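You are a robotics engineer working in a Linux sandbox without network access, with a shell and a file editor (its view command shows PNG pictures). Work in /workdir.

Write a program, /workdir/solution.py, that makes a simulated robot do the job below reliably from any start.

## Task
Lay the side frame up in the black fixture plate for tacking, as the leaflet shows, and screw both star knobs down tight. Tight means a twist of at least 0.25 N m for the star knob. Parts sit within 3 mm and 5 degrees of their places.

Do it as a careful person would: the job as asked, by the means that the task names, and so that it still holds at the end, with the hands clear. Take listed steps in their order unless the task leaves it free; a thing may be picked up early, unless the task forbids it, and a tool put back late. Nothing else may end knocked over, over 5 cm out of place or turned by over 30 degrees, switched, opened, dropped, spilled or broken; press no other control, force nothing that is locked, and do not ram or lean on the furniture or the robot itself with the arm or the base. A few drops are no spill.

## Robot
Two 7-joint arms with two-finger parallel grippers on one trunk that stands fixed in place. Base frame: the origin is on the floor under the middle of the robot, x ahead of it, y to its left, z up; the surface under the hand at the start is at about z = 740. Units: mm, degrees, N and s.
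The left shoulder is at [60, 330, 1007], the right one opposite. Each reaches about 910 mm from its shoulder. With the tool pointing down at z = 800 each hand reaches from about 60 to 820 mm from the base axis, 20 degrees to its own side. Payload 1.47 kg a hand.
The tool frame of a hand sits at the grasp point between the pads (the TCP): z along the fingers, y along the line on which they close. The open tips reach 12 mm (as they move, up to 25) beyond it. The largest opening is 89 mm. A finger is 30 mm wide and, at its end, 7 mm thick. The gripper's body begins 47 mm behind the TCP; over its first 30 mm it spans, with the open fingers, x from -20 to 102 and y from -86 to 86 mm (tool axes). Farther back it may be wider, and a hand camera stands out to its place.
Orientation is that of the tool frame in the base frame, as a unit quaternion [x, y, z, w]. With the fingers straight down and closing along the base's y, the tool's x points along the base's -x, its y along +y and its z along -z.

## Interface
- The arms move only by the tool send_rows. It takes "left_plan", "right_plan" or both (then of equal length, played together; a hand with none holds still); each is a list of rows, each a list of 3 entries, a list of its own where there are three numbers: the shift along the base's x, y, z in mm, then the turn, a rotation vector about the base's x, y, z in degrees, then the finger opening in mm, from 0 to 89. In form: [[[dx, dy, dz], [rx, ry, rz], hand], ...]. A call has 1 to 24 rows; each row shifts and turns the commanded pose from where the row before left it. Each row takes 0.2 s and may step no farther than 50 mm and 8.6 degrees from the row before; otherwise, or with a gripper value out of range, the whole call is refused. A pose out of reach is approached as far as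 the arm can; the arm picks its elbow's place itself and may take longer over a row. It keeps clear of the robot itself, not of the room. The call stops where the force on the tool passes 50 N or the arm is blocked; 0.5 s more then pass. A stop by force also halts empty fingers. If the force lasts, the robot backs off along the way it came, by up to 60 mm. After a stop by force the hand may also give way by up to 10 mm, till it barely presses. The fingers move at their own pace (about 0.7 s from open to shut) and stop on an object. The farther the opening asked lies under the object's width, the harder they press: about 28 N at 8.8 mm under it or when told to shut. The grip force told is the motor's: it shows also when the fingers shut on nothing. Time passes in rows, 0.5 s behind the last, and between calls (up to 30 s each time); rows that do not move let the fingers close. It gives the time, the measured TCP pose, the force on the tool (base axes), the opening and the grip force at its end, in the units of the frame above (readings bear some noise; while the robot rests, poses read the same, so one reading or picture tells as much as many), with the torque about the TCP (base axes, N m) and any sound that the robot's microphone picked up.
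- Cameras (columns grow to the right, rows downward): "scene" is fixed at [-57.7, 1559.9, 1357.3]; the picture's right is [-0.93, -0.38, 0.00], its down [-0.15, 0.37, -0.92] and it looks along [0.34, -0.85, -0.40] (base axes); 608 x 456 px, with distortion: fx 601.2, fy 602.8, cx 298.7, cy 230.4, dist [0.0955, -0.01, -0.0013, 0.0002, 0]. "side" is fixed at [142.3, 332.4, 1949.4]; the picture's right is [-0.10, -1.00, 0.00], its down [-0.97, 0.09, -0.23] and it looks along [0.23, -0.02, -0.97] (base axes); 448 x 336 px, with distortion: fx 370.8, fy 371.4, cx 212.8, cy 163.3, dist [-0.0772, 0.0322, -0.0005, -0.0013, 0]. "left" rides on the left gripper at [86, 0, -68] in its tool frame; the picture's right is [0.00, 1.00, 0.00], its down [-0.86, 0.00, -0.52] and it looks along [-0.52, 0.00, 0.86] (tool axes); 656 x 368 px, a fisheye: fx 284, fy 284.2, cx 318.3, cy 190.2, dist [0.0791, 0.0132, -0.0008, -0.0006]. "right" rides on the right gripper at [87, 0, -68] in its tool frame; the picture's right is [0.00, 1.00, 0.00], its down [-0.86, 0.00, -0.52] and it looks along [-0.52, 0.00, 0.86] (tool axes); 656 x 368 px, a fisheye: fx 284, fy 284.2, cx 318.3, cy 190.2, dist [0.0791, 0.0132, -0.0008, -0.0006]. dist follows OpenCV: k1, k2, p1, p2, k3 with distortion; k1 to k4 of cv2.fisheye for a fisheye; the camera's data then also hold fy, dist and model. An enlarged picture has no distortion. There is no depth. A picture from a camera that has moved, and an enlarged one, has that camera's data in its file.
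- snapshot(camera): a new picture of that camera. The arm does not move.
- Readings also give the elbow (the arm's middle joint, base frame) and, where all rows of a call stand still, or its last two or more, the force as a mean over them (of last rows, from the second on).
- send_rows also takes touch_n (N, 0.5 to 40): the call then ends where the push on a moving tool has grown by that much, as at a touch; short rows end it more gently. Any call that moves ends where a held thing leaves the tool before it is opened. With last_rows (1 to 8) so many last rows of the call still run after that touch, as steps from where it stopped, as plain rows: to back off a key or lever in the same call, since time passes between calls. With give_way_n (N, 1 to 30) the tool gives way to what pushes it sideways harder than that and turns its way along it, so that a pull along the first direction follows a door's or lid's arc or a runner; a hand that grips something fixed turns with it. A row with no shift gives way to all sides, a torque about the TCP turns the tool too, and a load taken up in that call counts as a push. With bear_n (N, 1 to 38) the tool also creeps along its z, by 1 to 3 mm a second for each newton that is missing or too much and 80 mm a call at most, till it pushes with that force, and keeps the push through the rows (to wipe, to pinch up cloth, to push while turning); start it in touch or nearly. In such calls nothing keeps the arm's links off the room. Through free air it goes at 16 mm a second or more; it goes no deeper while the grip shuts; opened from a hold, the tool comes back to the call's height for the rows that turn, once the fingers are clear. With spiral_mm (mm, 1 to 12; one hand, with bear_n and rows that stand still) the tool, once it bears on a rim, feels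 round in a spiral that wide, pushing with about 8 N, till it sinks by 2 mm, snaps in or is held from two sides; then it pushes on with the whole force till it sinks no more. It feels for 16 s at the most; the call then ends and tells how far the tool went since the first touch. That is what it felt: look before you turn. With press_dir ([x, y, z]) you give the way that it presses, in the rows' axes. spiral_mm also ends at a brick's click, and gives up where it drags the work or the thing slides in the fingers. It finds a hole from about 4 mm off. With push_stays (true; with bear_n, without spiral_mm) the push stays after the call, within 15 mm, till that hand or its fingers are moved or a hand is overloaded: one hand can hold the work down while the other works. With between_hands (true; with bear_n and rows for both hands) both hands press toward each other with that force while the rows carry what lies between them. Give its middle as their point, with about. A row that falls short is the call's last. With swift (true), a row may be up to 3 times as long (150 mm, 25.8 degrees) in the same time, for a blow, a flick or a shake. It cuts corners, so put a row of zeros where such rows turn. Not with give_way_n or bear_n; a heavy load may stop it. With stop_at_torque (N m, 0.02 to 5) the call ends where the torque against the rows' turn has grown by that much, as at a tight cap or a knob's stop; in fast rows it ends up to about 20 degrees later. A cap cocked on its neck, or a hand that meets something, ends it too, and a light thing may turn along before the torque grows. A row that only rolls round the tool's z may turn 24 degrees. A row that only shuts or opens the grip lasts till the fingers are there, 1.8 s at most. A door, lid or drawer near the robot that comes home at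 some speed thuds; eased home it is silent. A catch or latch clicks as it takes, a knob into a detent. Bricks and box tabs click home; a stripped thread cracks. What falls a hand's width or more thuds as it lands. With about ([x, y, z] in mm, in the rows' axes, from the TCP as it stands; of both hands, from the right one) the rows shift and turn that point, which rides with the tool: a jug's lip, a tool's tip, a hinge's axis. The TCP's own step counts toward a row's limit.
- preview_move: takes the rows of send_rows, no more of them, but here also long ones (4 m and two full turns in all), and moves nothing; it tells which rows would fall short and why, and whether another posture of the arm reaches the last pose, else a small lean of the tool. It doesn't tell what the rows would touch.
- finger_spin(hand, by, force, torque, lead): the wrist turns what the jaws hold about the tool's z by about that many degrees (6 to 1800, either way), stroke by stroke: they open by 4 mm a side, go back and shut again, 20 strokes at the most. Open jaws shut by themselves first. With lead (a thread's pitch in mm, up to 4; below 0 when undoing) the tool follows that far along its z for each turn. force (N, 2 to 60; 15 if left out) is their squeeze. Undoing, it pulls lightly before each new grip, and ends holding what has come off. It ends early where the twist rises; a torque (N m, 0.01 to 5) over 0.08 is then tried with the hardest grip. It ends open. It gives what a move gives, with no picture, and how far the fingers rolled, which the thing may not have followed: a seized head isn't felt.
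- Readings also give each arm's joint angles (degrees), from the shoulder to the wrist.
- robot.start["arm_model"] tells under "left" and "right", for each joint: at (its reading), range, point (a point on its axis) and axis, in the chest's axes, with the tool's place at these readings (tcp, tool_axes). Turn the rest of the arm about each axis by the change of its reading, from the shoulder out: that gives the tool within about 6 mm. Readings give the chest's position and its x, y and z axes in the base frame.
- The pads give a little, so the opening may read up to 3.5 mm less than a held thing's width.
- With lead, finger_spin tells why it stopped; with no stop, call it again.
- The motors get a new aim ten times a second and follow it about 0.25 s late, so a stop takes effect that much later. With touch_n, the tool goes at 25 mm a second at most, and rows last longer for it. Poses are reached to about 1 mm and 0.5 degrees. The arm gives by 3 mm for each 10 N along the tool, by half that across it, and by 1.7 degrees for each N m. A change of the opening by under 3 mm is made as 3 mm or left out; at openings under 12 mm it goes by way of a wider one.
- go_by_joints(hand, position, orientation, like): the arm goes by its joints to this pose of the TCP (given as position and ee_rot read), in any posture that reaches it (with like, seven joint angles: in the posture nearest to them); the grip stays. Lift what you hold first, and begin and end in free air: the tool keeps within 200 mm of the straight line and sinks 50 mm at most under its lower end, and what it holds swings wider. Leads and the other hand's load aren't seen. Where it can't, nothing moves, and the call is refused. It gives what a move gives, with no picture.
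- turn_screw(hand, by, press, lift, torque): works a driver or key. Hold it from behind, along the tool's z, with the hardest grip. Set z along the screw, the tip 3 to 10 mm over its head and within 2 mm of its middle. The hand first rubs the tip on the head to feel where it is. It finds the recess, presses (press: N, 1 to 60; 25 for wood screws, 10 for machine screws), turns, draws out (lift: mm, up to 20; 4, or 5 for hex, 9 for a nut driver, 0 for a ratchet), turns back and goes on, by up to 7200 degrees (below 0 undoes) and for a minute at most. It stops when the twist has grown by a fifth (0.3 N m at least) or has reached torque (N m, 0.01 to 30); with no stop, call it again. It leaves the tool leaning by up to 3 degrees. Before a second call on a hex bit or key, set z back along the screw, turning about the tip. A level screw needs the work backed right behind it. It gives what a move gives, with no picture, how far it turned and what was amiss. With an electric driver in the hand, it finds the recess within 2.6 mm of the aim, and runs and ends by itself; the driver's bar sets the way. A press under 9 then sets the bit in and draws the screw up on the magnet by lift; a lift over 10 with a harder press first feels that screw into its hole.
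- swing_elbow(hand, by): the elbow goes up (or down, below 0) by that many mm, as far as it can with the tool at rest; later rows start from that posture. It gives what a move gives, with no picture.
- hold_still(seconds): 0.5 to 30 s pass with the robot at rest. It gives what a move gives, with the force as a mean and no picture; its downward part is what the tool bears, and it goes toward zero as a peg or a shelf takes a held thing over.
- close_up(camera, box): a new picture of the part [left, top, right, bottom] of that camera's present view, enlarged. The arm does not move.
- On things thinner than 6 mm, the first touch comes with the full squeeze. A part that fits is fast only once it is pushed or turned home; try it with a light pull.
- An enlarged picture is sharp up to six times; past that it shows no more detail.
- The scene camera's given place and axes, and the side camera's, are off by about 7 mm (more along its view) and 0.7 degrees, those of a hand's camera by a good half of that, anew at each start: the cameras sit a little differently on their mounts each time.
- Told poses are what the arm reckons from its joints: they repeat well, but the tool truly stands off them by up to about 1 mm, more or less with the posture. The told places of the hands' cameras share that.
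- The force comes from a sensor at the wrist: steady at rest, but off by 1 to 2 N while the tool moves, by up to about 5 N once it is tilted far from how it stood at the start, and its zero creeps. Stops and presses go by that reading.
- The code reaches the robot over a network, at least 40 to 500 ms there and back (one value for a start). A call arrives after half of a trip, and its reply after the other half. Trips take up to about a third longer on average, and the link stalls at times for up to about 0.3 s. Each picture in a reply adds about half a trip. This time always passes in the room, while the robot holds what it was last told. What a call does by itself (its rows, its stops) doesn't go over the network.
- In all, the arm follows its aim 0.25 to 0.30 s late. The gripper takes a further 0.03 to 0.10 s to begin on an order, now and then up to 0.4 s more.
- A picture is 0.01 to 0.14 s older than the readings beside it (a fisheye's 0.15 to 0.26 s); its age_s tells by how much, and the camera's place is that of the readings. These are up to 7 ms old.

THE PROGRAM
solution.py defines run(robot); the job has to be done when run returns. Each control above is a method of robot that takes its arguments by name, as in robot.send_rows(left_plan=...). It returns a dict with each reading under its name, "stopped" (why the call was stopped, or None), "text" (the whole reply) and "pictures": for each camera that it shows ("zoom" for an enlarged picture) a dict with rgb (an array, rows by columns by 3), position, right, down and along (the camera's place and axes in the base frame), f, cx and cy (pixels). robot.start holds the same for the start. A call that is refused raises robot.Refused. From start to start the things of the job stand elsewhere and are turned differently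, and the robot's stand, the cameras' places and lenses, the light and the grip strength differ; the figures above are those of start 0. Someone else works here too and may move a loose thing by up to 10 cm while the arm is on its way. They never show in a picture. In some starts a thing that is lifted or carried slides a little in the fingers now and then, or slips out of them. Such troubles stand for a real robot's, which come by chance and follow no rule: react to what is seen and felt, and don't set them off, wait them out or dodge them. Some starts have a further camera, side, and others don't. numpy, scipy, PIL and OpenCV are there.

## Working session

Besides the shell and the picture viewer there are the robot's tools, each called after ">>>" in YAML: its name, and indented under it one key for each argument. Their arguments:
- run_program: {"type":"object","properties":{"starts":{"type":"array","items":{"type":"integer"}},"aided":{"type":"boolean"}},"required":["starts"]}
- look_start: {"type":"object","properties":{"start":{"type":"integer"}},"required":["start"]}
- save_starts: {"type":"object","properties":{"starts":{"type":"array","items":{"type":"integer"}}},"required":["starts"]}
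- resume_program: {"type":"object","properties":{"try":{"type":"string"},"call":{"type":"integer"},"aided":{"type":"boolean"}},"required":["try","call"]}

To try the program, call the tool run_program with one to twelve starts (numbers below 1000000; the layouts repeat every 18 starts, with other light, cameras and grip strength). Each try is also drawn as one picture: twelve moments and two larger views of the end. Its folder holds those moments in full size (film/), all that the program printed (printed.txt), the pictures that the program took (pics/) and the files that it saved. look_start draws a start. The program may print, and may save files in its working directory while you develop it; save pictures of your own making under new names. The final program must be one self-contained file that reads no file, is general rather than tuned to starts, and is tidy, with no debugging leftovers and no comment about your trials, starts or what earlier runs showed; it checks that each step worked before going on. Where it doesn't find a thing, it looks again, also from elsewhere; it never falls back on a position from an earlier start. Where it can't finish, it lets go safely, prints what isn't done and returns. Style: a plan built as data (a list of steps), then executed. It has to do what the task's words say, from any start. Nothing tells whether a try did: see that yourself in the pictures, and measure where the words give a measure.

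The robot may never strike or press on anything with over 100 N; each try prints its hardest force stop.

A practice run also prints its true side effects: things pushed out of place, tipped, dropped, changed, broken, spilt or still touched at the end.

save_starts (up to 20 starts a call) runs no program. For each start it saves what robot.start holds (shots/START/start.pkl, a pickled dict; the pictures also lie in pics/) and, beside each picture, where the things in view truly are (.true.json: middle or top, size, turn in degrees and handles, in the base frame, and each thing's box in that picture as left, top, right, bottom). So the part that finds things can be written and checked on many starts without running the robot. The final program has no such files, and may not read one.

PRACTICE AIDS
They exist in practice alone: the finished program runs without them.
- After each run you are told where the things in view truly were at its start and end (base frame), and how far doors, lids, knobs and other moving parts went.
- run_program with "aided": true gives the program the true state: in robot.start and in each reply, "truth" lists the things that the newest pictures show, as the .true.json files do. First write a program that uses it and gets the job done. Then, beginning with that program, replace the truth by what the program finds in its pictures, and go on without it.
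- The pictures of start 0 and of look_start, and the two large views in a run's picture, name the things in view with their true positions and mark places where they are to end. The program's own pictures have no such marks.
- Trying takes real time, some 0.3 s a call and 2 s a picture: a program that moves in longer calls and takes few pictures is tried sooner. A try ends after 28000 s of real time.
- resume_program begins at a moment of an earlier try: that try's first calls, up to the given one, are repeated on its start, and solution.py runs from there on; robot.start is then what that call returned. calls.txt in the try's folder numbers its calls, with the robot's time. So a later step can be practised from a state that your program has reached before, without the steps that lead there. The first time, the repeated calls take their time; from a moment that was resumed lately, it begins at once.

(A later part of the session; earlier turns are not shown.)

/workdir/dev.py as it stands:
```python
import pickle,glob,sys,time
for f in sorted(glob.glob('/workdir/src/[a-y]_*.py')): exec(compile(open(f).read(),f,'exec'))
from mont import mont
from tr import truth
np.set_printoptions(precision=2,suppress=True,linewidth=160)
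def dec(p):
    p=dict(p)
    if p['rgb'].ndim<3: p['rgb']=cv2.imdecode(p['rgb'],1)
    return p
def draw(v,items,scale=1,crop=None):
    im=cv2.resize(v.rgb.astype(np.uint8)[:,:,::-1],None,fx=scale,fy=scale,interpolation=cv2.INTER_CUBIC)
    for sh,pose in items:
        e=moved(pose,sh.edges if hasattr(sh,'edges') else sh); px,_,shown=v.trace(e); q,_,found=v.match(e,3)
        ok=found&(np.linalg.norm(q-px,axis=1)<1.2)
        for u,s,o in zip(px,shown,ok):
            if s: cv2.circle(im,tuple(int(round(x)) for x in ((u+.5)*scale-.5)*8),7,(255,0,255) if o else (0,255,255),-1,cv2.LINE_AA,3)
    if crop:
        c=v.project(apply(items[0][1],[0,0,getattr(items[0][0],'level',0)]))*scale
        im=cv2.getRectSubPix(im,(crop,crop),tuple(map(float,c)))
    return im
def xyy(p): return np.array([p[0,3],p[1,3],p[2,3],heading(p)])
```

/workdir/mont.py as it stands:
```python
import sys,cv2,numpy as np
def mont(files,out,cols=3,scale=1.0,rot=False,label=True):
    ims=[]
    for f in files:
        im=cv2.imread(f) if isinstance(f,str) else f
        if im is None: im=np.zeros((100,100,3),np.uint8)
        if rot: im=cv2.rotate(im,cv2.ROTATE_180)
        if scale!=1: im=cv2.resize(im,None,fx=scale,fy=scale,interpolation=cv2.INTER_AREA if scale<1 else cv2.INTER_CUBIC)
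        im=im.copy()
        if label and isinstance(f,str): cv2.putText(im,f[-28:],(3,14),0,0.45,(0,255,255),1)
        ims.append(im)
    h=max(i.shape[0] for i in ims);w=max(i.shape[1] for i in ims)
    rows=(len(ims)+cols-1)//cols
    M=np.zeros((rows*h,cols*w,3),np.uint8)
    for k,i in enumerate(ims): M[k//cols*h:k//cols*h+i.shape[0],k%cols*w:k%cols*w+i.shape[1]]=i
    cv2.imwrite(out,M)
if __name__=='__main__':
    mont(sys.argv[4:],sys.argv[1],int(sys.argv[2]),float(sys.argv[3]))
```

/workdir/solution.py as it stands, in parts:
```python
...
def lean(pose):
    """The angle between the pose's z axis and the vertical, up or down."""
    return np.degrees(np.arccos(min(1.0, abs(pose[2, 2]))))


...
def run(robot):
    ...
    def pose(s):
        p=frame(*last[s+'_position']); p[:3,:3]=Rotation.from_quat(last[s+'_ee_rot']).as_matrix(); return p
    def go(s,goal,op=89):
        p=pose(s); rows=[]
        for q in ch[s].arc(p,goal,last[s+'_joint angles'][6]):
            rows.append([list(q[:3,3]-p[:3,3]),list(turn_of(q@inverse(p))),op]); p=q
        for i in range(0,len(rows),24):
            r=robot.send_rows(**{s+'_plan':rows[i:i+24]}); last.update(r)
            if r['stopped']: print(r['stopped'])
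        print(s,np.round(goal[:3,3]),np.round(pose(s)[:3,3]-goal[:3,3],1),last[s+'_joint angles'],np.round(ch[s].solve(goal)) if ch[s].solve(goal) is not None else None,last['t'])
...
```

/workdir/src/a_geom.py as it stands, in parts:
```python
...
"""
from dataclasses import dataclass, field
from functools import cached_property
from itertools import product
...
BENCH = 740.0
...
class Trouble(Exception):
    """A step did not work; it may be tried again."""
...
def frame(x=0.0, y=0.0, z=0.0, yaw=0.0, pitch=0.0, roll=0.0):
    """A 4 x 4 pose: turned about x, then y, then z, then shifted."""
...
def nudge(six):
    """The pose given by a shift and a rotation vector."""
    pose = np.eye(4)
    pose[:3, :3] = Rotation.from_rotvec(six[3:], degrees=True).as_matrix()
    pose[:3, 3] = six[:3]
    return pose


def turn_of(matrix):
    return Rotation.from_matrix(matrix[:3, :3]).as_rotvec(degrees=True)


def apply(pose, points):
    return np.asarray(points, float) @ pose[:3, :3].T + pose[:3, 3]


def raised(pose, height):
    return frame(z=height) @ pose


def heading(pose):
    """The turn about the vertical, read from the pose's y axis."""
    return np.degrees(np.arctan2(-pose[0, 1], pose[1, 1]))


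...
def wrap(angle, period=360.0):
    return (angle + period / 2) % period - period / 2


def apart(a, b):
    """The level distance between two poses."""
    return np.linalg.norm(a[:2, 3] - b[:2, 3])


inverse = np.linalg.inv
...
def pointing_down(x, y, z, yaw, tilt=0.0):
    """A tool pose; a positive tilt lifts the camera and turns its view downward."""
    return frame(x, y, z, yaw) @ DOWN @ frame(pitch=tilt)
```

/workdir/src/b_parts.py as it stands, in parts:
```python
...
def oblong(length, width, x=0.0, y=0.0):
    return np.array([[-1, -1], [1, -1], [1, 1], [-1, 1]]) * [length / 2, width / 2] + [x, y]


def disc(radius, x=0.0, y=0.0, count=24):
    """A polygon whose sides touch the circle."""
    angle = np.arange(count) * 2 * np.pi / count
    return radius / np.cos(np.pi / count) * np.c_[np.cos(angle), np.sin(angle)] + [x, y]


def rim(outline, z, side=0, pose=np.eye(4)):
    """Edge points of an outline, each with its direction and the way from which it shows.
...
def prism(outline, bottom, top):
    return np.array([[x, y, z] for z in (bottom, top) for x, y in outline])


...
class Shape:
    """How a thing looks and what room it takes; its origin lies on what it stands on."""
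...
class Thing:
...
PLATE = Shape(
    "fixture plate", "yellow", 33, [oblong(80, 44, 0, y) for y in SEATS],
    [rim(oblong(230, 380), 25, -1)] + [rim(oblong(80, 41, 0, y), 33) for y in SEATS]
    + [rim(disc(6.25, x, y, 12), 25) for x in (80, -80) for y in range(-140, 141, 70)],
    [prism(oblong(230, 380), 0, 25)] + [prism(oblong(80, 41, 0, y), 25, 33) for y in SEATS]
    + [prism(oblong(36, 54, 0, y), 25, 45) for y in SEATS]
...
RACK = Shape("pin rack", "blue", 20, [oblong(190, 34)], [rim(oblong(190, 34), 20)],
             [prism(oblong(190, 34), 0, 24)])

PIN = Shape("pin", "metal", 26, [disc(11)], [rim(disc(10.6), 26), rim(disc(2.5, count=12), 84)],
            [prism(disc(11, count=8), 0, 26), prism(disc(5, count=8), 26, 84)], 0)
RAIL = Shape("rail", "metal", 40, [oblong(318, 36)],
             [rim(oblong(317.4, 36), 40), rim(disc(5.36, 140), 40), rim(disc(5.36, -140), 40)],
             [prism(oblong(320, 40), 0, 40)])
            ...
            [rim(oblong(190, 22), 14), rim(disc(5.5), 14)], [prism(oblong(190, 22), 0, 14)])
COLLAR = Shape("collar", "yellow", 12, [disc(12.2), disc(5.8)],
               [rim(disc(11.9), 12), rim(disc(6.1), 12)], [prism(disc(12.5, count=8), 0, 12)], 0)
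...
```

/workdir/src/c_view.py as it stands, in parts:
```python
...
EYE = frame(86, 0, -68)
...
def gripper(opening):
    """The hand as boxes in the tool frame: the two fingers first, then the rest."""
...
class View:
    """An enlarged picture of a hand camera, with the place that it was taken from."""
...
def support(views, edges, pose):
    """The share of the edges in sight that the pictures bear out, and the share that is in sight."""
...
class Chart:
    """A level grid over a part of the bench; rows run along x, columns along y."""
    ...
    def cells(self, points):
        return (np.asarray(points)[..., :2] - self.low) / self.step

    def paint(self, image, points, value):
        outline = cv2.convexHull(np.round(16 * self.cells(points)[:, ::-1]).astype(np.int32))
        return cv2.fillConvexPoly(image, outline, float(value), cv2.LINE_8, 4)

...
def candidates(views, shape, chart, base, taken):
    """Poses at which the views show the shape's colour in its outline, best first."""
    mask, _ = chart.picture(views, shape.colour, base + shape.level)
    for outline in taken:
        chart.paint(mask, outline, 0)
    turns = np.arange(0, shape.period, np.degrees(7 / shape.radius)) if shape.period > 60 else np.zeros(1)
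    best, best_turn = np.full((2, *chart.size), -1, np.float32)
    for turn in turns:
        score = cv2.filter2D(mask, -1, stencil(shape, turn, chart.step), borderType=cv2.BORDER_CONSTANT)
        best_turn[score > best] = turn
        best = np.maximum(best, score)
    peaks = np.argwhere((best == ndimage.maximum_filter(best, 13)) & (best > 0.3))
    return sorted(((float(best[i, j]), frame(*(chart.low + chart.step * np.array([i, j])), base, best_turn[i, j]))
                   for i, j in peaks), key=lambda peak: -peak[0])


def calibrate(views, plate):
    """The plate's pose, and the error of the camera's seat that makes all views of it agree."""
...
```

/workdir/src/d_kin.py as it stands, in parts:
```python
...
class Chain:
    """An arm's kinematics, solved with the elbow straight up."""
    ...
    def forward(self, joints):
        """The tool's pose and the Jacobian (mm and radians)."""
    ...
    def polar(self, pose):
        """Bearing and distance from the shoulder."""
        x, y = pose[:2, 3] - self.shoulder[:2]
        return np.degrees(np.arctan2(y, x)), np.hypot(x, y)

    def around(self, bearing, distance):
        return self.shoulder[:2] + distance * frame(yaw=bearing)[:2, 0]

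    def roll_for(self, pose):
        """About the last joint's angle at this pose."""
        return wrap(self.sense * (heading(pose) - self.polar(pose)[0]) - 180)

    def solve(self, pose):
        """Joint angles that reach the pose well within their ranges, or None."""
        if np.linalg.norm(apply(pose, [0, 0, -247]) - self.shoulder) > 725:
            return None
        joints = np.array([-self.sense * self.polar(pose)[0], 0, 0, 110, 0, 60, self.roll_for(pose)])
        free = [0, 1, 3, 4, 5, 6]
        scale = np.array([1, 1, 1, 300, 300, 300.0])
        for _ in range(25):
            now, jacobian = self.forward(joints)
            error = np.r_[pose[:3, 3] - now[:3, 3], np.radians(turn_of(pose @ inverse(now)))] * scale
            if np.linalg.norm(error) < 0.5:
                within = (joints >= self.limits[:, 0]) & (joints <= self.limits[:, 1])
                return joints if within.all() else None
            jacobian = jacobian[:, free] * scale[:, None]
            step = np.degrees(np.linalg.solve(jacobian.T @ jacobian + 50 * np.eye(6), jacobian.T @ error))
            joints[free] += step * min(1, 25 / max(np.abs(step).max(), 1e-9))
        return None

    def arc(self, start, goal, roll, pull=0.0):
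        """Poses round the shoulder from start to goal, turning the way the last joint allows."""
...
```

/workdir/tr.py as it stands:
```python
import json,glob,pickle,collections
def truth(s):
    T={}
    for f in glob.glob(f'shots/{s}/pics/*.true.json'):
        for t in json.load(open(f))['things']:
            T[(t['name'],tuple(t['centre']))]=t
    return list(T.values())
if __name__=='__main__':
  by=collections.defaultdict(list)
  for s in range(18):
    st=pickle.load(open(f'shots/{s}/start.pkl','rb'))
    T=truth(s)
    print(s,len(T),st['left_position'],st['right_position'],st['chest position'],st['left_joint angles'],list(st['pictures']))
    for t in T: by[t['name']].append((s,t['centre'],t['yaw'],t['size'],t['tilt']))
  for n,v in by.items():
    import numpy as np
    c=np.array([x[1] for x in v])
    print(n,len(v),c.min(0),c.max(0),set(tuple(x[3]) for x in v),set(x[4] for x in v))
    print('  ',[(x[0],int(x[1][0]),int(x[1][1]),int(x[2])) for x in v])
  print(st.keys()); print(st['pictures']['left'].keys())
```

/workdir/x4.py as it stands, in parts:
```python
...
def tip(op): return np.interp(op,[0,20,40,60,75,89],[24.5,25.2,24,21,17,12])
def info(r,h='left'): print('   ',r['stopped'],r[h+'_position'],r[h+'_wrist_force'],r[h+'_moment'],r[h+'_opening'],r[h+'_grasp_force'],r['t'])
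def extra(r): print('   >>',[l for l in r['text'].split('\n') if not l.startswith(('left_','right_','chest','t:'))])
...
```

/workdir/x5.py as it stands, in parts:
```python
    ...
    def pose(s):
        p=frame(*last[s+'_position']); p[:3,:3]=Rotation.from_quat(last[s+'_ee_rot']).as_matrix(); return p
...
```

View /workdir/tmp/a.png

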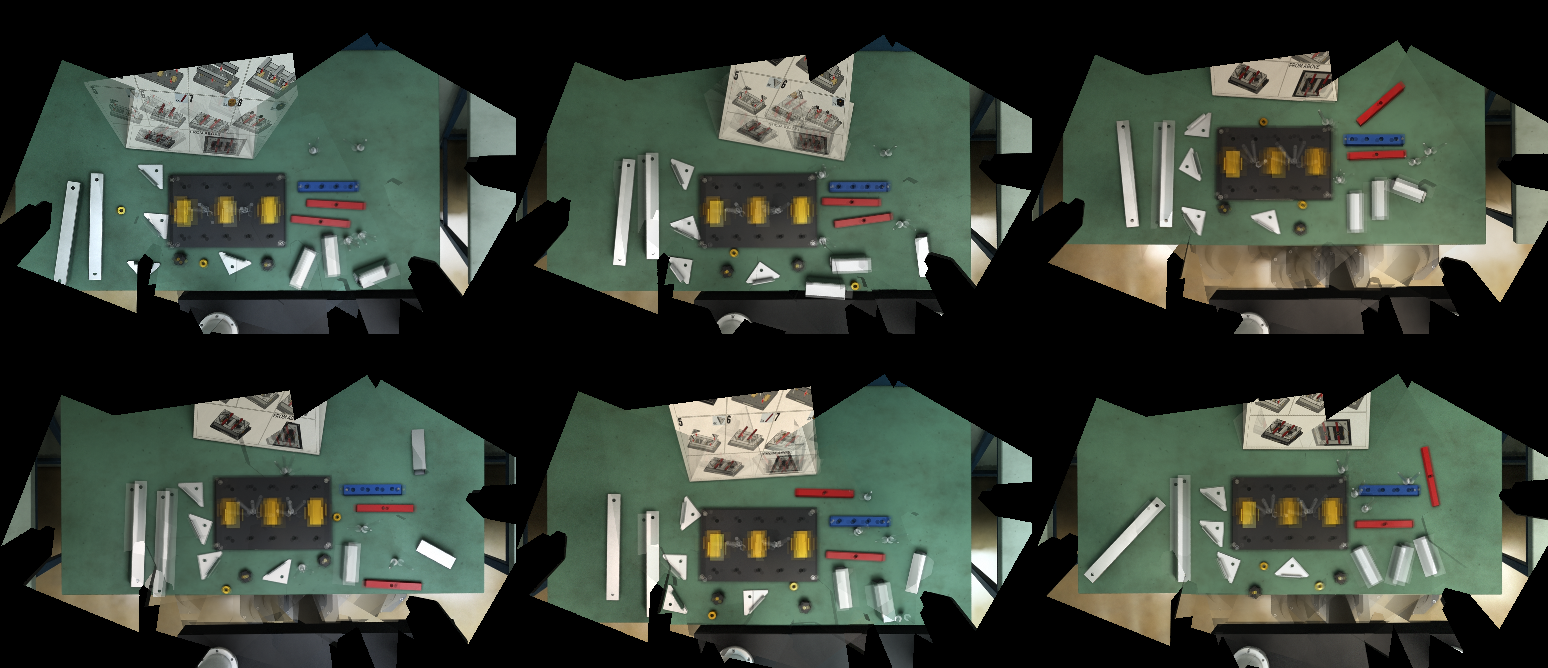

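```bash
cd /workdir; cat > t5.py <<'E'
exec(open('dev.py').read())
cal=pickle.load(open('tmp/cal8.pkl','rb'))
L=pickle.load(open(f'runs/008_start0/log.pkl','rb'))
V=[View(dec(l[2]),l[1],89,cal[0][l[0]=='right'][1]) for l in L]
def on(v,uv,z=740):
    d=v.pose[:3,:3]@np.r_[(np.array(uv)-v.centre)/v.focal,1]; p=v.pose[:3,3]; return p+d*(z-p[2])/d[2]
A=on(V[4],np.array([59,527-394])/.6); B=on(V[4],np.array([294,581-394])/.6); print(A,B,np.linalg.norm(A-B))
print('back',on(V[3],np.array([1324-1182,8])/.6))
S=pickle.load(open('shots/0/start.pkl','rb'))['pictures']['scene']
im=cv2.resize(S['rgb'][90:310,50:270,::-1],None,fx=3,fy=3,interpolation=cv2.INTER_CUBIC); cv2.imwrite('tmp/a.png',im)
K=np.array([[S['f'],0,S['cx']],[0,S['fy'],S['cy']],[0,0,1]]); R=np.array([S['right'],S['down'],S['along']]).T; p=np.array(S['position'])
n=(A-B)/np.linalg.norm(A-B); back=np.array([n[1],-n[0],0])
for uv,P in (((152,292),A),((75,150),A),((205,110),B),((68,262),A)):
    d=R@np.r_[cv2.undistortPoints(np.array([[uv]],float),K,np.array(S['dist']))[0,0],1]; Q=p+d*((P-p)@n)/(d@n); print(uv,(Q-P)@back,Q[2]-740)
E
python3 t5.py
```

```text
[661.97 638.91 740.  ] [625.38 211.57 740.  ] 428.89821946734696
back [854.91 619.64 740.  ]
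(152, 292) -11.348764341326044 -16.253134233850005
(75, 150) 146.5991168157546 270.5750208216789
(205, 110) 132.418983879479 270.16244729503956
(68, 262) 222.30774499979864 1.5631231894690245
```

View /workdir/tmp/a.png

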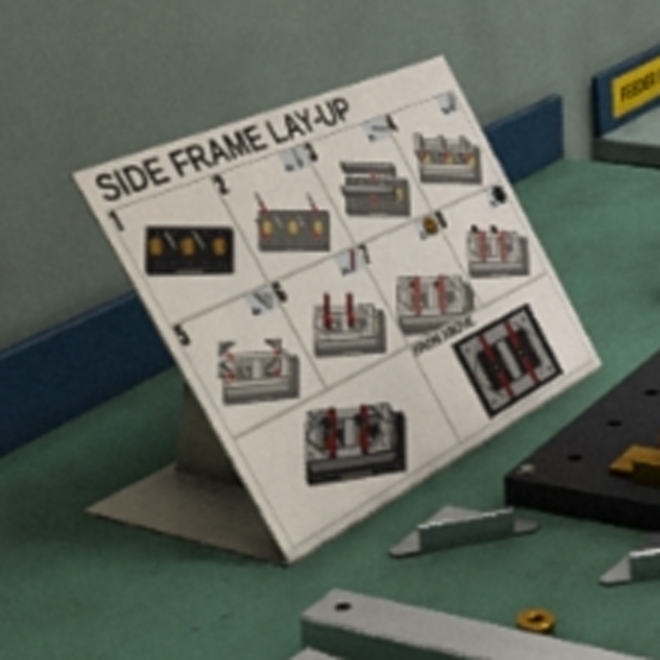

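```bash
cd /workdir; cat > t6.py <<'E'
exec(open('dev.py').read())
cal=pickle.load(open('tmp/cal8.pkl','rb'))
def LE(w,sl): return rim(oblong(300,w,150),0,pose=frame(pitch=-sl))
SH=Shape('leaflet','metal',8,[oblong(10,424,5)],[LE(426,62)],[prism(oblong(200,430,100),0,5)])
ims=[]
for s in range(9):
    L=pickle.load(open(f'runs/008_start{s}/log.pkl','rb'))
    V=[View(dec(l[2]),l[1],89,cal[s][l[0]=='right'][1]) for l in L]
    plate=cal[s][0][0]
    c=candidates(V,SH,Chart(plate[:2,3]+[115,-550],plate[:2,3]+[400,550],3),BENCH,[])
    p=c[0][1]; p=frame(*p[:3,3],wrap(heading(p),180))
    best=[]
    for w in (420,424,428):
      for sl in (58,60,62,64):
        e=LE(w,sl); q=fit(V,e,p,[8,20,0,0,0,3]); best.append((round(support(V,e,q)[0],2),w,sl,q))
    b=max(best,key=lambda b:b[0])
    print(s,[round(x[0],2) for x in c[:3]],xyy(p),b[:3],xyy(b[3])-xyy(plate))
E
python3 t6.py
```

```text
0 [0.55, 0.53, 0.5] [650.84 422.6  740.    -5.17] (np.float64(0.69), 424, 62) [189.29 124.37   0.    -4.91]
1 [0.55, 0.53, 0.51] [627.09 339.85 740.     4.1 ] (np.float64(0.59), 420, 62) [176.22  74.86   0.     4.41]
2 [0.51, 0.47, 0.41] [661.9  170.86 740.   -10.63] (np.float64(0.69), 420, 64) [202.26 -73.8    0.   -10.54]
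3 [0.57, 0.55, 0.51] [769.24 155.18 740.     4.1 ] (np.float64(0.79), 420, 60) [219.06 -97.08   0.     4.01]
4 [0.47, 0.45, 0.43] [829.6  269.42 740.    -3.8 ] (np.float64(0.62), 424, 60) [219.77   6.25   0.    -3.07]
5 [0.56, 0.56, 0.31] [783.01 193.46 740.    -7.9 ] (np.float64(0.7), 420, 62) [224.92  52.48   0.    -7.98]
6 [0.58, 0.52, 0.52] [672.45 270.94 740.    -3.8 ] (np.float64(0.66), 420, 62) [210.51  20.79   0.    -3.68]
7 [0.52, 0.49, 0.48] [671.95 268.83 740.     2.73] (np.float64(0.44), 420, 60) [219.72  19.36   0.     3.08]
8 [0.6] [765.91 148.14 740.    -0.  ] (np.float64(0.81), 420, 58) [215.06 -49.16   0.    -0.18]
```

```bash
cd /workdir; python3 - <<'E'
s=open('src/b_parts.py').read()
s=s.replace('''             [prism(oblong(190, 34), 0, 24)])
''','''             [prism(oblong(190, 34), 0, 24)])
LEAFLET = Shape("leaflet", "metal", 8, [oblong(10, 420, 5)],
                [rim(oblong(297, 420, 148.5), 0, pose=frame(pitch=-61))],
                [prism(oblong(220 - z / 2.1, 430, 105 + z / 4.2), 0, z + 10) for z in range(0, 270, 10)])
COLUMN = Shape("arm's column", "", 0, [], [rim(disc(65), 0)], [prism(disc(65), 0, 360)])
''')
s=s.replace('[disc(12.2), disc(5.8)]','[disc(12.2)]')
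open('src/b_parts.py','w').write(s)
s=open('src/c_view.py').read()
s=s.replace("turns = np.arange(0, shape.period, np.degrees(7 / shape.radius)) if shape.period > 60 else np.zeros(1)",
"turns = wrap(np.arange(0, shape.period, np.degrees(7 / shape.radius)), shape.period) if shape.period > 60 else [0]")
open('src/c_view.py','w').write(s)
s=open('src/d_kin.py').read()
s=s.replace('''    def solve(self, pose):
        """Joint angles that reach the pose well within their ranges, or None."""
        if np.linalg.norm(apply(pose, [0, 0, -247]) - self.shoulder) > 725:
            return None
''','''    def spans(self, pose, slack=0.0):
        """Whether the wrist would be neither too far from the shoulder nor too near."""
        wrist = apply(pose, [0, 0, -247]) - self.shoulder
        return np.linalg.norm(wrist) < 722 + slack and np.hypot(*wrist[:2]) > 220 - slack

    def solve(self, pose):
        """Joint angles that reach the pose well within their ranges, or None."""
        if not self.spans(pose):
            return None
''')
open('src/d_kin.py','w').write(s)
E
cat > src/e_hand.py <<'E'

def cloud(solids):
    """Points on the bounding boxes of the solids."""
    points = []
    for solid in solids:
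        low, high = solid.min(axis=0), solid.max(axis=0)
        counts = np.clip(np.ceil((high - low) / 5), 1, 10).astype(int)
        shares = np.indices(counts + 1).reshape(3, -1).T / counts
        points.append(low + (high - low) * shares[(shares % 1 == 0).any(axis=1)])
    return np.vstack(points)


@lru_cache(maxsize=None)
def hand_cloud(*openings):
    return np.unique(np.vstack([cloud(gripper(opening)) for opening in openings]), axis=0)


class Relief:
    """The heights of the things on the bench, widened by several margins."""
    chart = Chart([-100, -900], [1200, 1200])
    margins = np.array([0, 1.5, 3, 6, 9, 21])

    def __init__(self, things):
        heights = np.full(self.chart.size, BENCH, np.float32)
        solids = [apply(thing.pose, solid) for thing in things for solid in thing.shape.solids]
        for solid in sorted(solids, key=lambda solid: solid[:, 2].max()):
            self.chart.paint(heights, solid, solid[:, 2].max())
        sizes = (2 * self.margins / self.chart.step + 1).astype(int)
        self.layers = np.dstack([cv2.dilate(heights, cv2.getStructuringElement(cv2.MORPH_ELLIPSE, (size, size)))
                                 for size in sizes])

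    def depths(self, points):
        i, j = np.clip(np.round(self.chart.cells(points)).astype(int), 0, np.subtract(self.chart.size, 1)).T
        return (self.layers[i, j] - points[:, 2:]).max(axis=0)

    def room(self, points):
        """The widest margin that the points keep to all sides; below 0 if they touch something."""
        return max(self.margins[self.depths(points) < -0.8], default=-1)

    def lift(self, points):
        """How far the points have to rise to pass everything safely."""
        return self.depths(points)[-1] + 15


class Dropped(Trouble):
    """The held part has left the fingers."""


class Hand:
    """One arm with its gripper and camera."""
    WIDE = 89.0

    def __init__(self, robot, side):
        self.robot, self.side = robot, side
        self.chain = Chain(robot.start, side)
        self.mount = np.zeros(6)
        self.opening = self.WIDE
        self.load = np.zeros((0, 3))
        self.held_width = None
        self.note(robot.start)

    def note(self, reply):
        self.pose = frame(*reply[self.side + "_position"])
        self.pose[:3, :3] = Rotation.from_quat(reply[self.side + "_ee_rot"]).as_matrix()
        self.joints = np.array(reply[self.side + "_joint angles"])
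        self.gap = reply[self.side + "_opening"]
        self.force = np.array(reply[self.side + "_wrist_force"])
        stopped = reply.get("stopped") or ""
        if self.held_width is not None and ("left the tool" in stopped or self.gap < self.held_width - 3):
            self.let_go_of_load()
            raise Dropped("the part slipped out of the fingers")
        return stopped

    def let_go_of_load(self):
        self.load, self.held_width = np.zeros((0, 3)), None

    def follow(self, poses, **options):
        """Moves through the poses, a row for each; tells why it stopped, if it did."""
        for first in range(0, len(poses), 24):
            chain = [self.pose] + poses[first:first + 24]
            rows = [[(b[:3, 3] - a[:3, 3]).tolist(), turn_of(b @ inverse(a)).tolist(), float(self.opening)]
                    for a, b in zip(chain, chain[1:])]
            stopped = self.note(self.robot.send_rows(**{self.side + "_plan": rows}, **options))
            if stopped:
                return stopped
        return ""

    @staticmethod
    def line(start, goal, step=44.0):
        """Evenly spaced poses from start to goal."""
        shift, turn = goal[:3, 3] - start[:3, 3], turn_of(goal @ inverse(start))
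        count = int(max(np.linalg.norm(shift) / step, np.linalg.norm(turn) / 7.5)) + 1
        return [frame(*(start[:3, 3] + t * shift)) @ nudge(np.r_[0, 0, 0, t * turn]) @ frame(*-start[:3, 3]) @ start
                for t in np.linspace(0, 1, count + 1)[1:]]

    def drive(self, poses):
        """Follows the poses through free air and comes to rest at the last."""
        stopped = self.follow(poses + poses[-1:])
        error = inverse(poses[-1]) @ self.pose
        if stopped or np.linalg.norm(error[:3, 3]) > 4 or np.linalg.norm(turn_of(error)) > 2:
            raise Trouble(f"the {self.side} hand did not get through: {stopped or 'out of reach'}")

    def move(self, goal, step=44.0):
        self.drive(self.line(self.pose, goal, step))

    def feel(self, goal, force, step=4.0):
        """Moves gently towards the goal; tells whether it touched something on the way."""
        return bool(self.follow(self.line(self.pose, goal, step), touch_n=force))

    def settle(self, goal):
        for _ in range(4):
            if apart(self.pose, goal) < 0.35:
                break
            self.follow(self.line(self.pose, goal))

    def set_fingers(self, opening):
        self.opening = opening
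        self.follow([self.pose])

    def body(self):
        return np.vstack([hand_cloud(self.opening, round(self.gap)), self.load])

    def travel(self, goal, relief):
        """Goes up as far as the way needs, round the shoulder, and down to the goal."""
        routes, body = [], self.body()
        for pull in (0, 60, -60, 130, 200):
            poses = [self.pose] + self.chain.arc(self.pose, goal, self.joints[6], pull)
            lifts = [relief.lift(apply(pose, body)) for pose in poses]
            floor = max([pose[2, 3] + lift for pose, lift in zip(poses, lifts) if lift > 0], default=BENCH)
            poses = [raised(pose, max(0, floor - pose[2, 3])) for pose in poses]
            if all(self.chain.spans(pose, 12) for pose in poses):
                routes.append((floor + abs(pull) / 4, poses))
        if not routes:
            raise Trouble(f"the {self.side} hand has no free way")
        poses = min(routes, key=lambda route: route[0])[1]
        up = self.line(self.pose, poses[0], 30) + poses[:1] if poses[0][2, 3] > self.pose[2, 3] + 1 else []
        down = poses[-1:] + self.line(poses[-1], goal, 30) if poses[-1][2, 3] > goal[2, 3] + 1 else []
        self.drive(up + poses[1:] + down)

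    def straighten(self, relief):
        """Brings a drifting elbow back up, where the hand has room for it."""
        joints = self.chain.solve(self.pose)
        if joints is None or abs(self.joints[2]) < 15:
            return
        sweep = [self.chain.forward(self.joints + t * (joints - self.joints))[0] for t in (0.25, 0.5, 0.75)]
        if all(relief.lift(apply(pose, self.body())) < 0 for pose in sweep):
            orientation = Rotation.from_matrix(self.pose[:3, :3]).as_quat()
            with suppress(self.robot.Refused):
                self.note(self.robot.go_by_joints(hand=self.side, position=self.pose[:3, 3].tolist(),
                                                  orientation=orientation.tolist(), like=joints.tolist()))
            self.follow([self.pose])

    def viewpoint(self, point, distance, yaw, tilt, relief):
        """A pose from which the camera looks at the point, as near to this yaw as may be."""
        bearing, reach = self.chain.polar(frame(*point))
        for shift, turn in product((0, 50, 100, 160), sorted(range(-180, 180, 20), key=abs)):
            aim = self.chain.around(bearing, reach + shift * np.sign(500 - reach))
            pose = pointing_down(*aim, point[2], yaw + turn, tilt)
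            pose = pose @ frame(pitch=-31) @ frame(z=-distance) @ frame(pitch=31) @ inverse(EYE)
            if self.chain.solve(pose) is not None and relief.lift(apply(pose, hand_cloud(self.WIDE))) < 0:
                return pose
        raise Trouble(f"the {self.side} hand cannot look there")

    def look_at(self, point, distance, relief, yaw=None, tilt=31.0):
        goal = self.viewpoint(point, distance, heading(self.pose) if yaw is None else yaw, tilt, relief)
        self.travel(goal, relief)
        self.straighten(relief)
        return self.look()

    def look(self):
        if self.held_width is None and self.opening != self.WIDE:
            self.set_fingers(self.WIDE)
        picture = self.robot.close_up(camera=self.side, box=[144, 0, 512, 368])["pictures"]["zoom"]
        return View(picture, self.pose, self.gap, self.mount)

    def park(self, relief):
        side = self.chain.sense
        self.travel(pointing_down(300, 640 * side, 1070, 130 * side), relief)

E
sed -i 's/^from functools import cached_property/from functools import cached_property, lru_cache/; s/^from dataclasses import dataclass, field/from contextlib import suppress\nfrom dataclasses import dataclass/' src/a_geom.py
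cat > x6.py <<'E'
import pickle
def run(robot):
    H={s:Hand(robot,s) for s in('left','right')}; log=[]
    rel=Relief([Thing(COLUMN,frame(*h.chain.shoulder[:2],BENCH)) for h in H.values()])
    o=Hand.look
    def look(h):
        r=robot.close_up(camera=h.side, box=[144, 0, 512, 368])["pictures"]["zoom"]
        v=View(r,h.pose,h.gap,h.mount); r=dict(r); r['rgb']=cv2.imencode('.png',r['rgb'])[1]; log.append((h.side,h.pose,r,h.joints)); return v
    Hand.look=look
    H['right'].park(rel)
    v=H['left'].look_at([500,230,BENCH],460,rel,170)
    pl=candidates([v],PLATE,Chart([250,-150],[850,600],3),BENCH,[])[0][1]
    for s,h in H.items():
        sg=h.chain.sense; vs=[]
        pt=apply(pl,[0,0 if sg>0 else -110,25]); b=h.chain.polar(frame(*pt))[0]
        for tw,ti in ((50,0),(135,15),(225,15),(310,0)):
            vs.append(h.look_at(pt,330,rel,b+tw,ti))
        p,h.mount=calibrate(vs,pl)
        if sg>0: pl=p
        print(s,np.round(p[:2,3],1),round(heading(p),2),np.round(h.mount,2))
        for x,y in ((-170,150),(-120,480),(140,430)):
            pt=apply(pl,[x,y*sg,0]); h.look_at(pt,450,rel,h.chain.polar(frame(*pt))[0]+180)
        h.park(rel)
    pickle.dump(log,open('log.pkl','wb'))
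E
cat src/[a-e]_*.py x6.py > solution.py; python3 -c "import solution"
```

```text
(no output)
```

>>> run_program:
  starts: [18,22]

```text
start 18: the program crashed; ended at 72 s after 33 calls; force stops 0; side effects: none; picture: runs/009_start18/film.png
truly, at the start (base frame, mm): locating pin middle [652.0, -133.0, 782.0], turned 151.0 degrees; corner gusset middle [283.0, 575.0, 751.0], turned 131.0 degrees; locating pin middle [377.0, -133.0, 782.0], turned -85.0 degrees; corner gusset middle [406.0, 537.0, 751.0], turned -94.0 degrees; locating pin middle [643.0, 16.0, 782.0], turned 176.0 degrees; corner gusset middle [566.0, 553.0, 751.0], turned -90.0 degrees; locating pin middle [361.0, -89.0, 782.0], turned 118.0 degrees; corner gusset middle [299.0, 274.0, 751.0], turned 116.0 degrees; short cross tube middle [279.0, 55.0, 760.0], turned -24.0 degrees; short cross tube middle [317.0, -34.0, 760.0], turned 5.0 degrees; short cross tube middle [255.0, -172.0, 760.0], turned -69.0 degrees; drilled rail middle [390.0, 816.0, 760.0], turned 172.0 degrees; clamp bar middle [419.0, -4.0, 747.0], turned -95.0 degrees; thrust collar middle [457.0, 650.0, 746.0], turned 3.0 degrees; drilled rail middle [413.0, 728.0, 760.0], turned -1.0 degrees; clamp bar middle [473.0, -55.0, 747.0], turned -93.0 degrees
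truly, at the end (base frame, mm): locating pin middle [652.0, -133.0, 782.0], turned 151.0 degrees; corner gusset middle [283.0, 575.0, 751.0], turned 131.0 degrees; locating pin middle [377.0, -133.0, 782.0], turned -85.0 degrees; corner gusset middle [406.0, 537.0, 751.0], turned -94.0 degrees; locating pin middle [643.0, 16.0, 782.0], turned 176.0 degrees; corner gusset middle [566.0, 553.0, 751.0], turned -90.0 degrees; locating pin middle [361.0, -89.0, 782.0], turned 118.0 degrees; corner gusset middle [299.0, 274.0, 751.0], turned 116.0 degrees; short cross tube middle [279.0, 55.0, 760.0], turned -24.0 degrees; short cross tube middle [317.0, -34.0, 760.0], turned 5.0 degrees; short cross tube middle [255.0, -172.0, 760.0], turned -69.0 degrees; drilled rail middle [390.0, 816.0, 760.0], turned 172.0 degrees; clamp bar middle [419.0, -4.0, 747.0], turned -95.0 degrees; thrust collar middle [457.0, 650.0, 746.0], turned 3.0 degrees; drilled rail middle [413.0, 728.0, 760.0], turned -1.0 degrees; clamp bar middle [473.0, -55.0, 747.0], turned -93.0 degrees
left [456.1 439.5] -0.49 [-3.09  2.89 -3.43  0.34  0.42  0.67]
Traceback (most recent call last):
  File "solution.py", line 701, in run
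    vs.append(h.look_at(pt,330,rel,b+tw,ti))
              ~~~~~~~~~^^^^^^^^^^^^^^^^^^^^
  File "solution.py", line 671, in look_at
    self.travel(goal, relief)
    ~~~~~~~~~~~^^^^^^^^^^^^^^
  File "solution.py", line 643, in travel
    self.drive(up + poses[1:] + down)
    ~~~~~~~~~~^^^^^^^^^^^^^^^^^^^^^^^
  File "solution.py", line 606, in drive
    raise Trouble(f"the {self.side} hand did not get through: {stopped or 'out of reach'}")
<run_path>.Trouble: the right hand did not get through: out of reach

start 22: the program crashed; ended at 56 s after 29 calls; force stops 0; side effects: none; picture: runs/009_start22/film.png
truly, at the start (base frame, mm): locating pin middle [641.0, -264.0, 782.0], turned -43.0 degrees; corner gusset middle [420.0, 524.0, 751.0], turned -101.0 degrees; locating pin middle [608.0, -214.0, 782.0], turned 115.0 degrees; corner gusset middle [738.0, 506.0, 751.0], turned 175.0 degrees; locating pin middle [551.0, 34.0, 782.0], turned 96.0 degrees; corner gusset middle [606.0, 513.0, 751.0], turned 61.0 degrees; locating pin middle [732.0, 71.0, 782.0], turned 175.0 degrees; corner gusset middle [410.0, 278.0, 751.0], turned -76.0 degrees; short cross tube middle [450.0, -14.0, 760.0], turned 1.0 degrees; short cross tube middle [489.0, -89.0, 760.0], turned 0.0 degrees; short cross tube middle [519.0, -193.0, 760.0], turned -111.0 degrees; drilled rail middle [569.0, 612.0, 760.0], turned -1.0 degrees; clamp bar middle [797.0, -103.0, 747.0], turned -50.0 degrees; thrust collar middle [744.0, 292.0, 746.0], turned -99.0 degrees; drilled rail middle [567.0, 731.0, 760.0], turned 6.0 degrees; clamp bar middle [633.0, -89.0, 747.0], turned -88.0 degrees
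truly, at the end (base frame, mm): locating pin middle [641.0, -264.0, 782.0], turned -43.0 degrees; corner gusset middle [420.0, 524.0, 751.0], turned -101.0 degrees; locating pin middle [608.0, -214.0, 782.0], turned 115.0 degrees; corner gusset middle [738.0, 506.0, 751.0], turned 175.0 degrees; locating pin middle [551.0, 34.0, 782.0], turned 96.0 degrees; corner gusset middle [606.0, 513.0, 751.0], turned 61.0 degrees; locating pin middle [732.0, 71.0, 782.0], turned 175.0 degrees; corner gusset middle [410.0, 278.0, 751.0], turned -76.0 degrees; short cross tube middle [450.0, -14.0, 760.0], turned 1.0 degrees; short cross tube middle [489.0, -89.0, 760.0], turned 0.0 degrees; short cross tube middle [519.0, -193.0, 760.0], turned -111.0 degrees; drilled rail middle [569.0, 612.0, 760.0], turned -1.0 degrees; clamp bar middle [797.0, -103.0, 747.0], turned -50.0 degrees; thrust collar middle [744.0, 292.0, 746.0], turned -99.0 degrees; drilled rail middle [567.0, 731.0, 760.0], turned 6.0 degrees; clamp bar middle [633.0, -89.0, 747.0], turned -88.0 degrees
left [604.9 250.4] -0.65 [-5.82  1.96 -4.21 -0.06  0.57  0.51]
Traceback (most recent call last):
  File "solution.py", line 701, in run
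    vs.append(h.look_at(pt,330,rel,b+tw,ti))
              ~~~~~~~~~^^^^^^^^^^^^^^^^^^^^
  File "solution.py", line 671, in look_at
    self.travel(goal, relief)
    ~~~~~~~~~~~^^^^^^^^^^^^^^
  File "solution.py", line 643, in travel
    self.drive(up + poses[1:] + down)
    ~~~~~~~~~~^^^^^^^^^^^^^^^^^^^^^^^
  File "solution.py", line 606, in drive
    raise Trouble(f"the {self.side} hand did not get through: {stopped or 'out of reach'}")
<run_path>.Trouble: the right hand did not get through: out of reach
```

```bash
cd /workdir; ls runs/009_start22; tail -8 runs/009_start22/calls.txt | cut -c1-400; cat > t7.py <<'E'
exec(open('dev.py').read())
S=pickle.load(open('shots/4/start.pkl','rb'))
for s in('left','right'):
    c=Chain(S,s); print(c.limits.T, S['arm_model'][s]['range'])
c=Chain(S,'right')
for tw in range(30,340,30):
  o=[]
  for ti in (0,15,31):
    j=c.solve(pointing_down(520,50,1000,40+tw,ti)); o.append(None if j is None else np.round(j))
  print(tw,round(c.roll_for(pointing_down(520,50,1000,40+tw,0))),*o)
E
python3 t7.py
```

```text
calls.txt
film
film.png
pics
printed.txt
solution.py
22 42.6 s send_rows
23 42.8 s close_up
24 46.0 s send_rows
25 51.7 s send_rows
26 53.2 s go_by_joints
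27 54.1 s send_rows
28 54.2 s close_up
29 55.6 s send_rows
[[-165. -111. -165.   30. -115.   10. -158.]
 [ 165.  113.  165.  172.  115.  128.  158.]] [[-175.0, 175.0], [-116.0, 118.0], [-175.0, 175.0], [-3.0, 181.0], [-175.0, 175.0], [-95.0, 178.0], [-175.0, 175.0]]
[[-165. -111. -165.   30. -115.   10. -158.]
 [ 165.  113.  165.  172.  115.  128.  158.]] [[-175.0, 175.0], [-116.0, 118.0], [-175.0, 175.0], [-3.0, 181.0], [-175.0, 175.0], [-95.0, 178.0], [-175.0, 175.0]]
30 150 [ 40.  25.   0.  79.   0.  76. 150.] [ 43.  41.   0.  51.  -7. 101. 152.] None
60 120 [ 40.  25.   0.  79.   0.  76. 120.] [ 45.  33.   0.  65. -12.  90. 125.] [ 50.  48.   0.  44. -25. 108. 126.]
90 90 [40. 25.  0. 79.  0. 76. 90.] [ 45.  25.   0.  79. -15.  78.  99.] [ 51.  28.   0.  78. -31.  82. 108.]
120 60 [40. 25.  0. 79.  0. 76. 60.] [ 44.  18.   0.  90. -15.  65.  70.] [ 49.  15.   0.  99. -34.  59.  85.]
150 30 [40. 25.  0. 79.  0. 76. 30.] [ 42.  14.   0.  98. -10.  56.  37.] [ 44.   7.   0. 113. -28.  37.  53.]
180 0 [40. 25.  0. 79.  0. 76. -0.] [ 40.  12.   0. 101.   0.  52.  -1.] [ 40.   5.   0. 119.   1.  26.  -1.]
210 -30 [ 40.  25.   0.  79.   0.  76. -30.] [ 37.  14.   0.  98.  10.  56. -38.] [ 35.   7.   0. 113.  29.  37. -54.]
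240 -60 [ 40.  25.   0.  79.   0.  76. -60.] [ 35.  19.   0.  90.  15.  66. -71.] [ 30.  15.   0.  99.  34.  59. -86.]
270 -90 [ 40.  25.   0.  79.   0.  76. -90.] [  34.   26.    0.   78.   15.   78. -100.] [  28.   28.    0.   77.   31.   83. -108.]
300 -120 [  40.   25.    0.   79.    0.   76. -120.] [  35.   34.    0.   65.   12.   91. -126.] [  29.   49.    0.   42.   24.  109. -127.]
330 -150 [  40.   25.    0.   79.    0.   76. -150.] [  37.   42.    0.   51.    7.  101. -153.] None
```

```bash
cd /workdir; cat > src/z_debug.py <<'E'


# ---- development hooks (not part of the final program)
import pickle as _pk, traceback as _tb, os as _os
np.set_printoptions(precision=2, suppress=True, linewidth=200)
_log = open("trace.txt", "w", buffering=1)
_views = open("views.pkl", "wb")
_state = {"t": 0, "n": 0, "calls": 0}
def dbg(*a): print(f"[{_state['t']:.0f}|{_state['calls']}]", *a, file=_log)
def _p(p): return np.round(np.r_[p[:3, 3], heading(p), lean(p)], 1)
_note = Hand.note
def _n(h, r):
    _state["t"] = r.get("t", 0); _state["calls"] += 1
    try: return _note(h, r)
    finally: dbg("    .", h.side[0], _p(h.pose), "J", np.round(h.joints).astype(int), "F", h.force, "gap", h.gap, (r.get("stopped") or "")[:90])
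Hand.note = _n
_drive = Hand.drive
def _d(h, poses):
    try: _drive(h, poses)
    except Trouble as e:
        dbg("DRIVE", e, "goal", _p(poses[-1]), "n", len(poses), h.chain.solve(poses[-1])); raise
Hand.drive = _d
_vi = View.__init__
def _v(v, picture, tool, opening, mount):
    _vi(v, picture, tool, opening, mount); _state["calls"] += 1
    p = dict(picture); p["rgb"] = None; p["call"] = _state["calls"] - 2
    p["rgb"] = cv2.imencode(".png", picture["rgb"])[1]
    v.number = _state["n"]; _state["n"] += 1
    _pk.dump((p, tool, opening, mount), _views); _views.flush(); dbg("VIEW", v.number)
View.__init__ = _v
_run = run
def run(robot):
    try: _run(robot)
    except Exception:
        dbg(_tb.format_exc()); print("CRASH", _tb.format_exc()[-400:])
E
cat > x6.py <<'E'
def run(robot):
    H={s:Hand(robot,s) for s in('left','right')}
    rel=Relief([Thing(COLUMN,frame(*h.chain.shoulder[:2],BENCH)) for h in H.values()])
    H['right'].park(rel)
    v=H['left'].look_at([500,230,BENCH],460,rel,260)
    c=[fit([v],PLATE.edges,p,[14,14,0,0,0,3]) for _,p in candidates([v],PLATE,Chart([250,-150],[850,600],3),BENCH,[])[:5]]
    pl=max(c,key=lambda p:support([v],PLATE.edges,p)[0]); dbg([round(support([v],PLATE.edges,p)[0],2) for p in c])
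    for s,h in H.items():
        sg=h.chain.sense; vs=[]
        pt=apply(pl,[0,0 if sg>0 else -110,25]); b=h.chain.polar(frame(*pt))[0]
        for tw,ti in ((310,0),(225,15),(135,15),(50,0)):
            vs.append(h.look_at(pt,330,rel,b+tw,ti))
        p,h.mount=calibrate(vs,pl)
        if sg>0: pl=p
        print(s,np.round(p[:2,3],1),round(heading(p),2),np.round(h.mount,2))
        for x,y in ((-170,150),(-120,480),(140,430)):
            pt=apply(pl,[x,y*sg,0]); h.look_at(pt,450,rel,h.chain.polar(frame(*pt))[0]+180)
        h.park(rel)
E
cat src/[a-e]_*.py x6.py src/z_debug.py > solution.py; python3 -c "import solution"; rm -f trace.txt views.pkl
```

```text
(no output)
```

>>> run_program:
  starts: [22]

```text
start 22: the program ran to its end; ended at 55 s after 29 calls; force stops 0; side effects: none; picture: runs/010_start22/film.png
truly, at the start (base frame, mm): locating pin middle [641.0, -264.0, 782.0], turned -43.0 degrees; corner gusset middle [420.0, 524.0, 751.0], turned -101.0 degrees; locating pin middle [608.0, -214.0, 782.0], turned 115.0 degrees; corner gusset middle [738.0, 506.0, 751.0], turned 175.0 degrees; locating pin middle [551.0, 34.0, 782.0], turned 96.0 degrees; corner gusset middle [606.0, 513.0, 751.0], turned 61.0 degrees; locating pin middle [732.0, 71.0, 782.0], turned 175.0 degrees; corner gusset middle [410.0, 278.0, 751.0], turned -76.0 degrees; short cross tube middle [450.0, -14.0, 760.0], turned 1.0 degrees; short cross tube middle [489.0, -89.0, 760.0], turned 0.0 degrees; short cross tube middle [519.0, -193.0, 760.0], turned -111.0 degrees; drilled rail middle [569.0, 612.0, 760.0], turned -1.0 degrees; clamp bar middle [797.0, -103.0, 747.0], turned -50.0 degrees; thrust collar middle [744.0, 292.0, 746.0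], turned -99.0 degrees; drilled rail middle [567.0, 731.0, 760.0], turned 6.0 degrees; clamp bar middle [633.0, -89.0, 747.0], turned -88.0 degrees
truly, at the end (base frame, mm): locating pin middle [641.0, -264.0, 782.0], turned -43.0 degrees; corner gusset middle [420.0, 524.0, 751.0], turned -101.0 degrees; locating pin middle [608.0, -214.0, 782.0], turned 115.0 degrees; corner gusset middle [738.0, 506.0, 751.0], turned 175.0 degrees; locating pin middle [551.0, 34.0, 782.0], turned 96.0 degrees; corner gusset middle [606.0, 513.0, 751.0], turned 61.0 degrees; locating pin middle [732.0, 71.0, 782.0], turned 175.0 degrees; corner gusset middle [410.0, 278.0, 751.0], turned -76.0 degrees; short cross tube middle [450.0, -14.0, 760.0], turned 1.0 degrees; short cross tube middle [489.0, -89.0, 760.0], turned 0.0 degrees; short cross tube middle [519.0, -193.0, 760.0], turned -111.0 degrees; drilled rail middle [569.0, 612.0, 760.0], turned -1.0 degrees; clamp bar middle [797.0, -103.0, 747.0], turned -50.0 degrees; thrust collar middle [744.0, 292.0, 746.0], turned -99.0 degrees; drilled rail middle [567.0, 731.0, 760.0], turned 6.0 degrees; clamp bar middle [633.0, -89.0, 747.0], turned -88.0 degrees
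left [604.8 250.3] -0.13 [-5.78  0.88 -4.34 -0.02  0.58  0.04]
CRASH lution.py", line 643, in travel
    self.drive(up + poses[1:] + down)
    ~~~~~~~~~~^^^^^^^^^^^^^^^^^^^^^^^
  File "solution.py", line 721, in _d
    try: _drive(h, poses)
         ~~~~~~^^^^^^^^^^
  File "solution.py", line 606, in drive
    raise Trouble(f"the {self.side} hand did not get through: {stopped or 'out of reach'}")
<run_path>.Trouble: the right hand did not get through: out of reach
```

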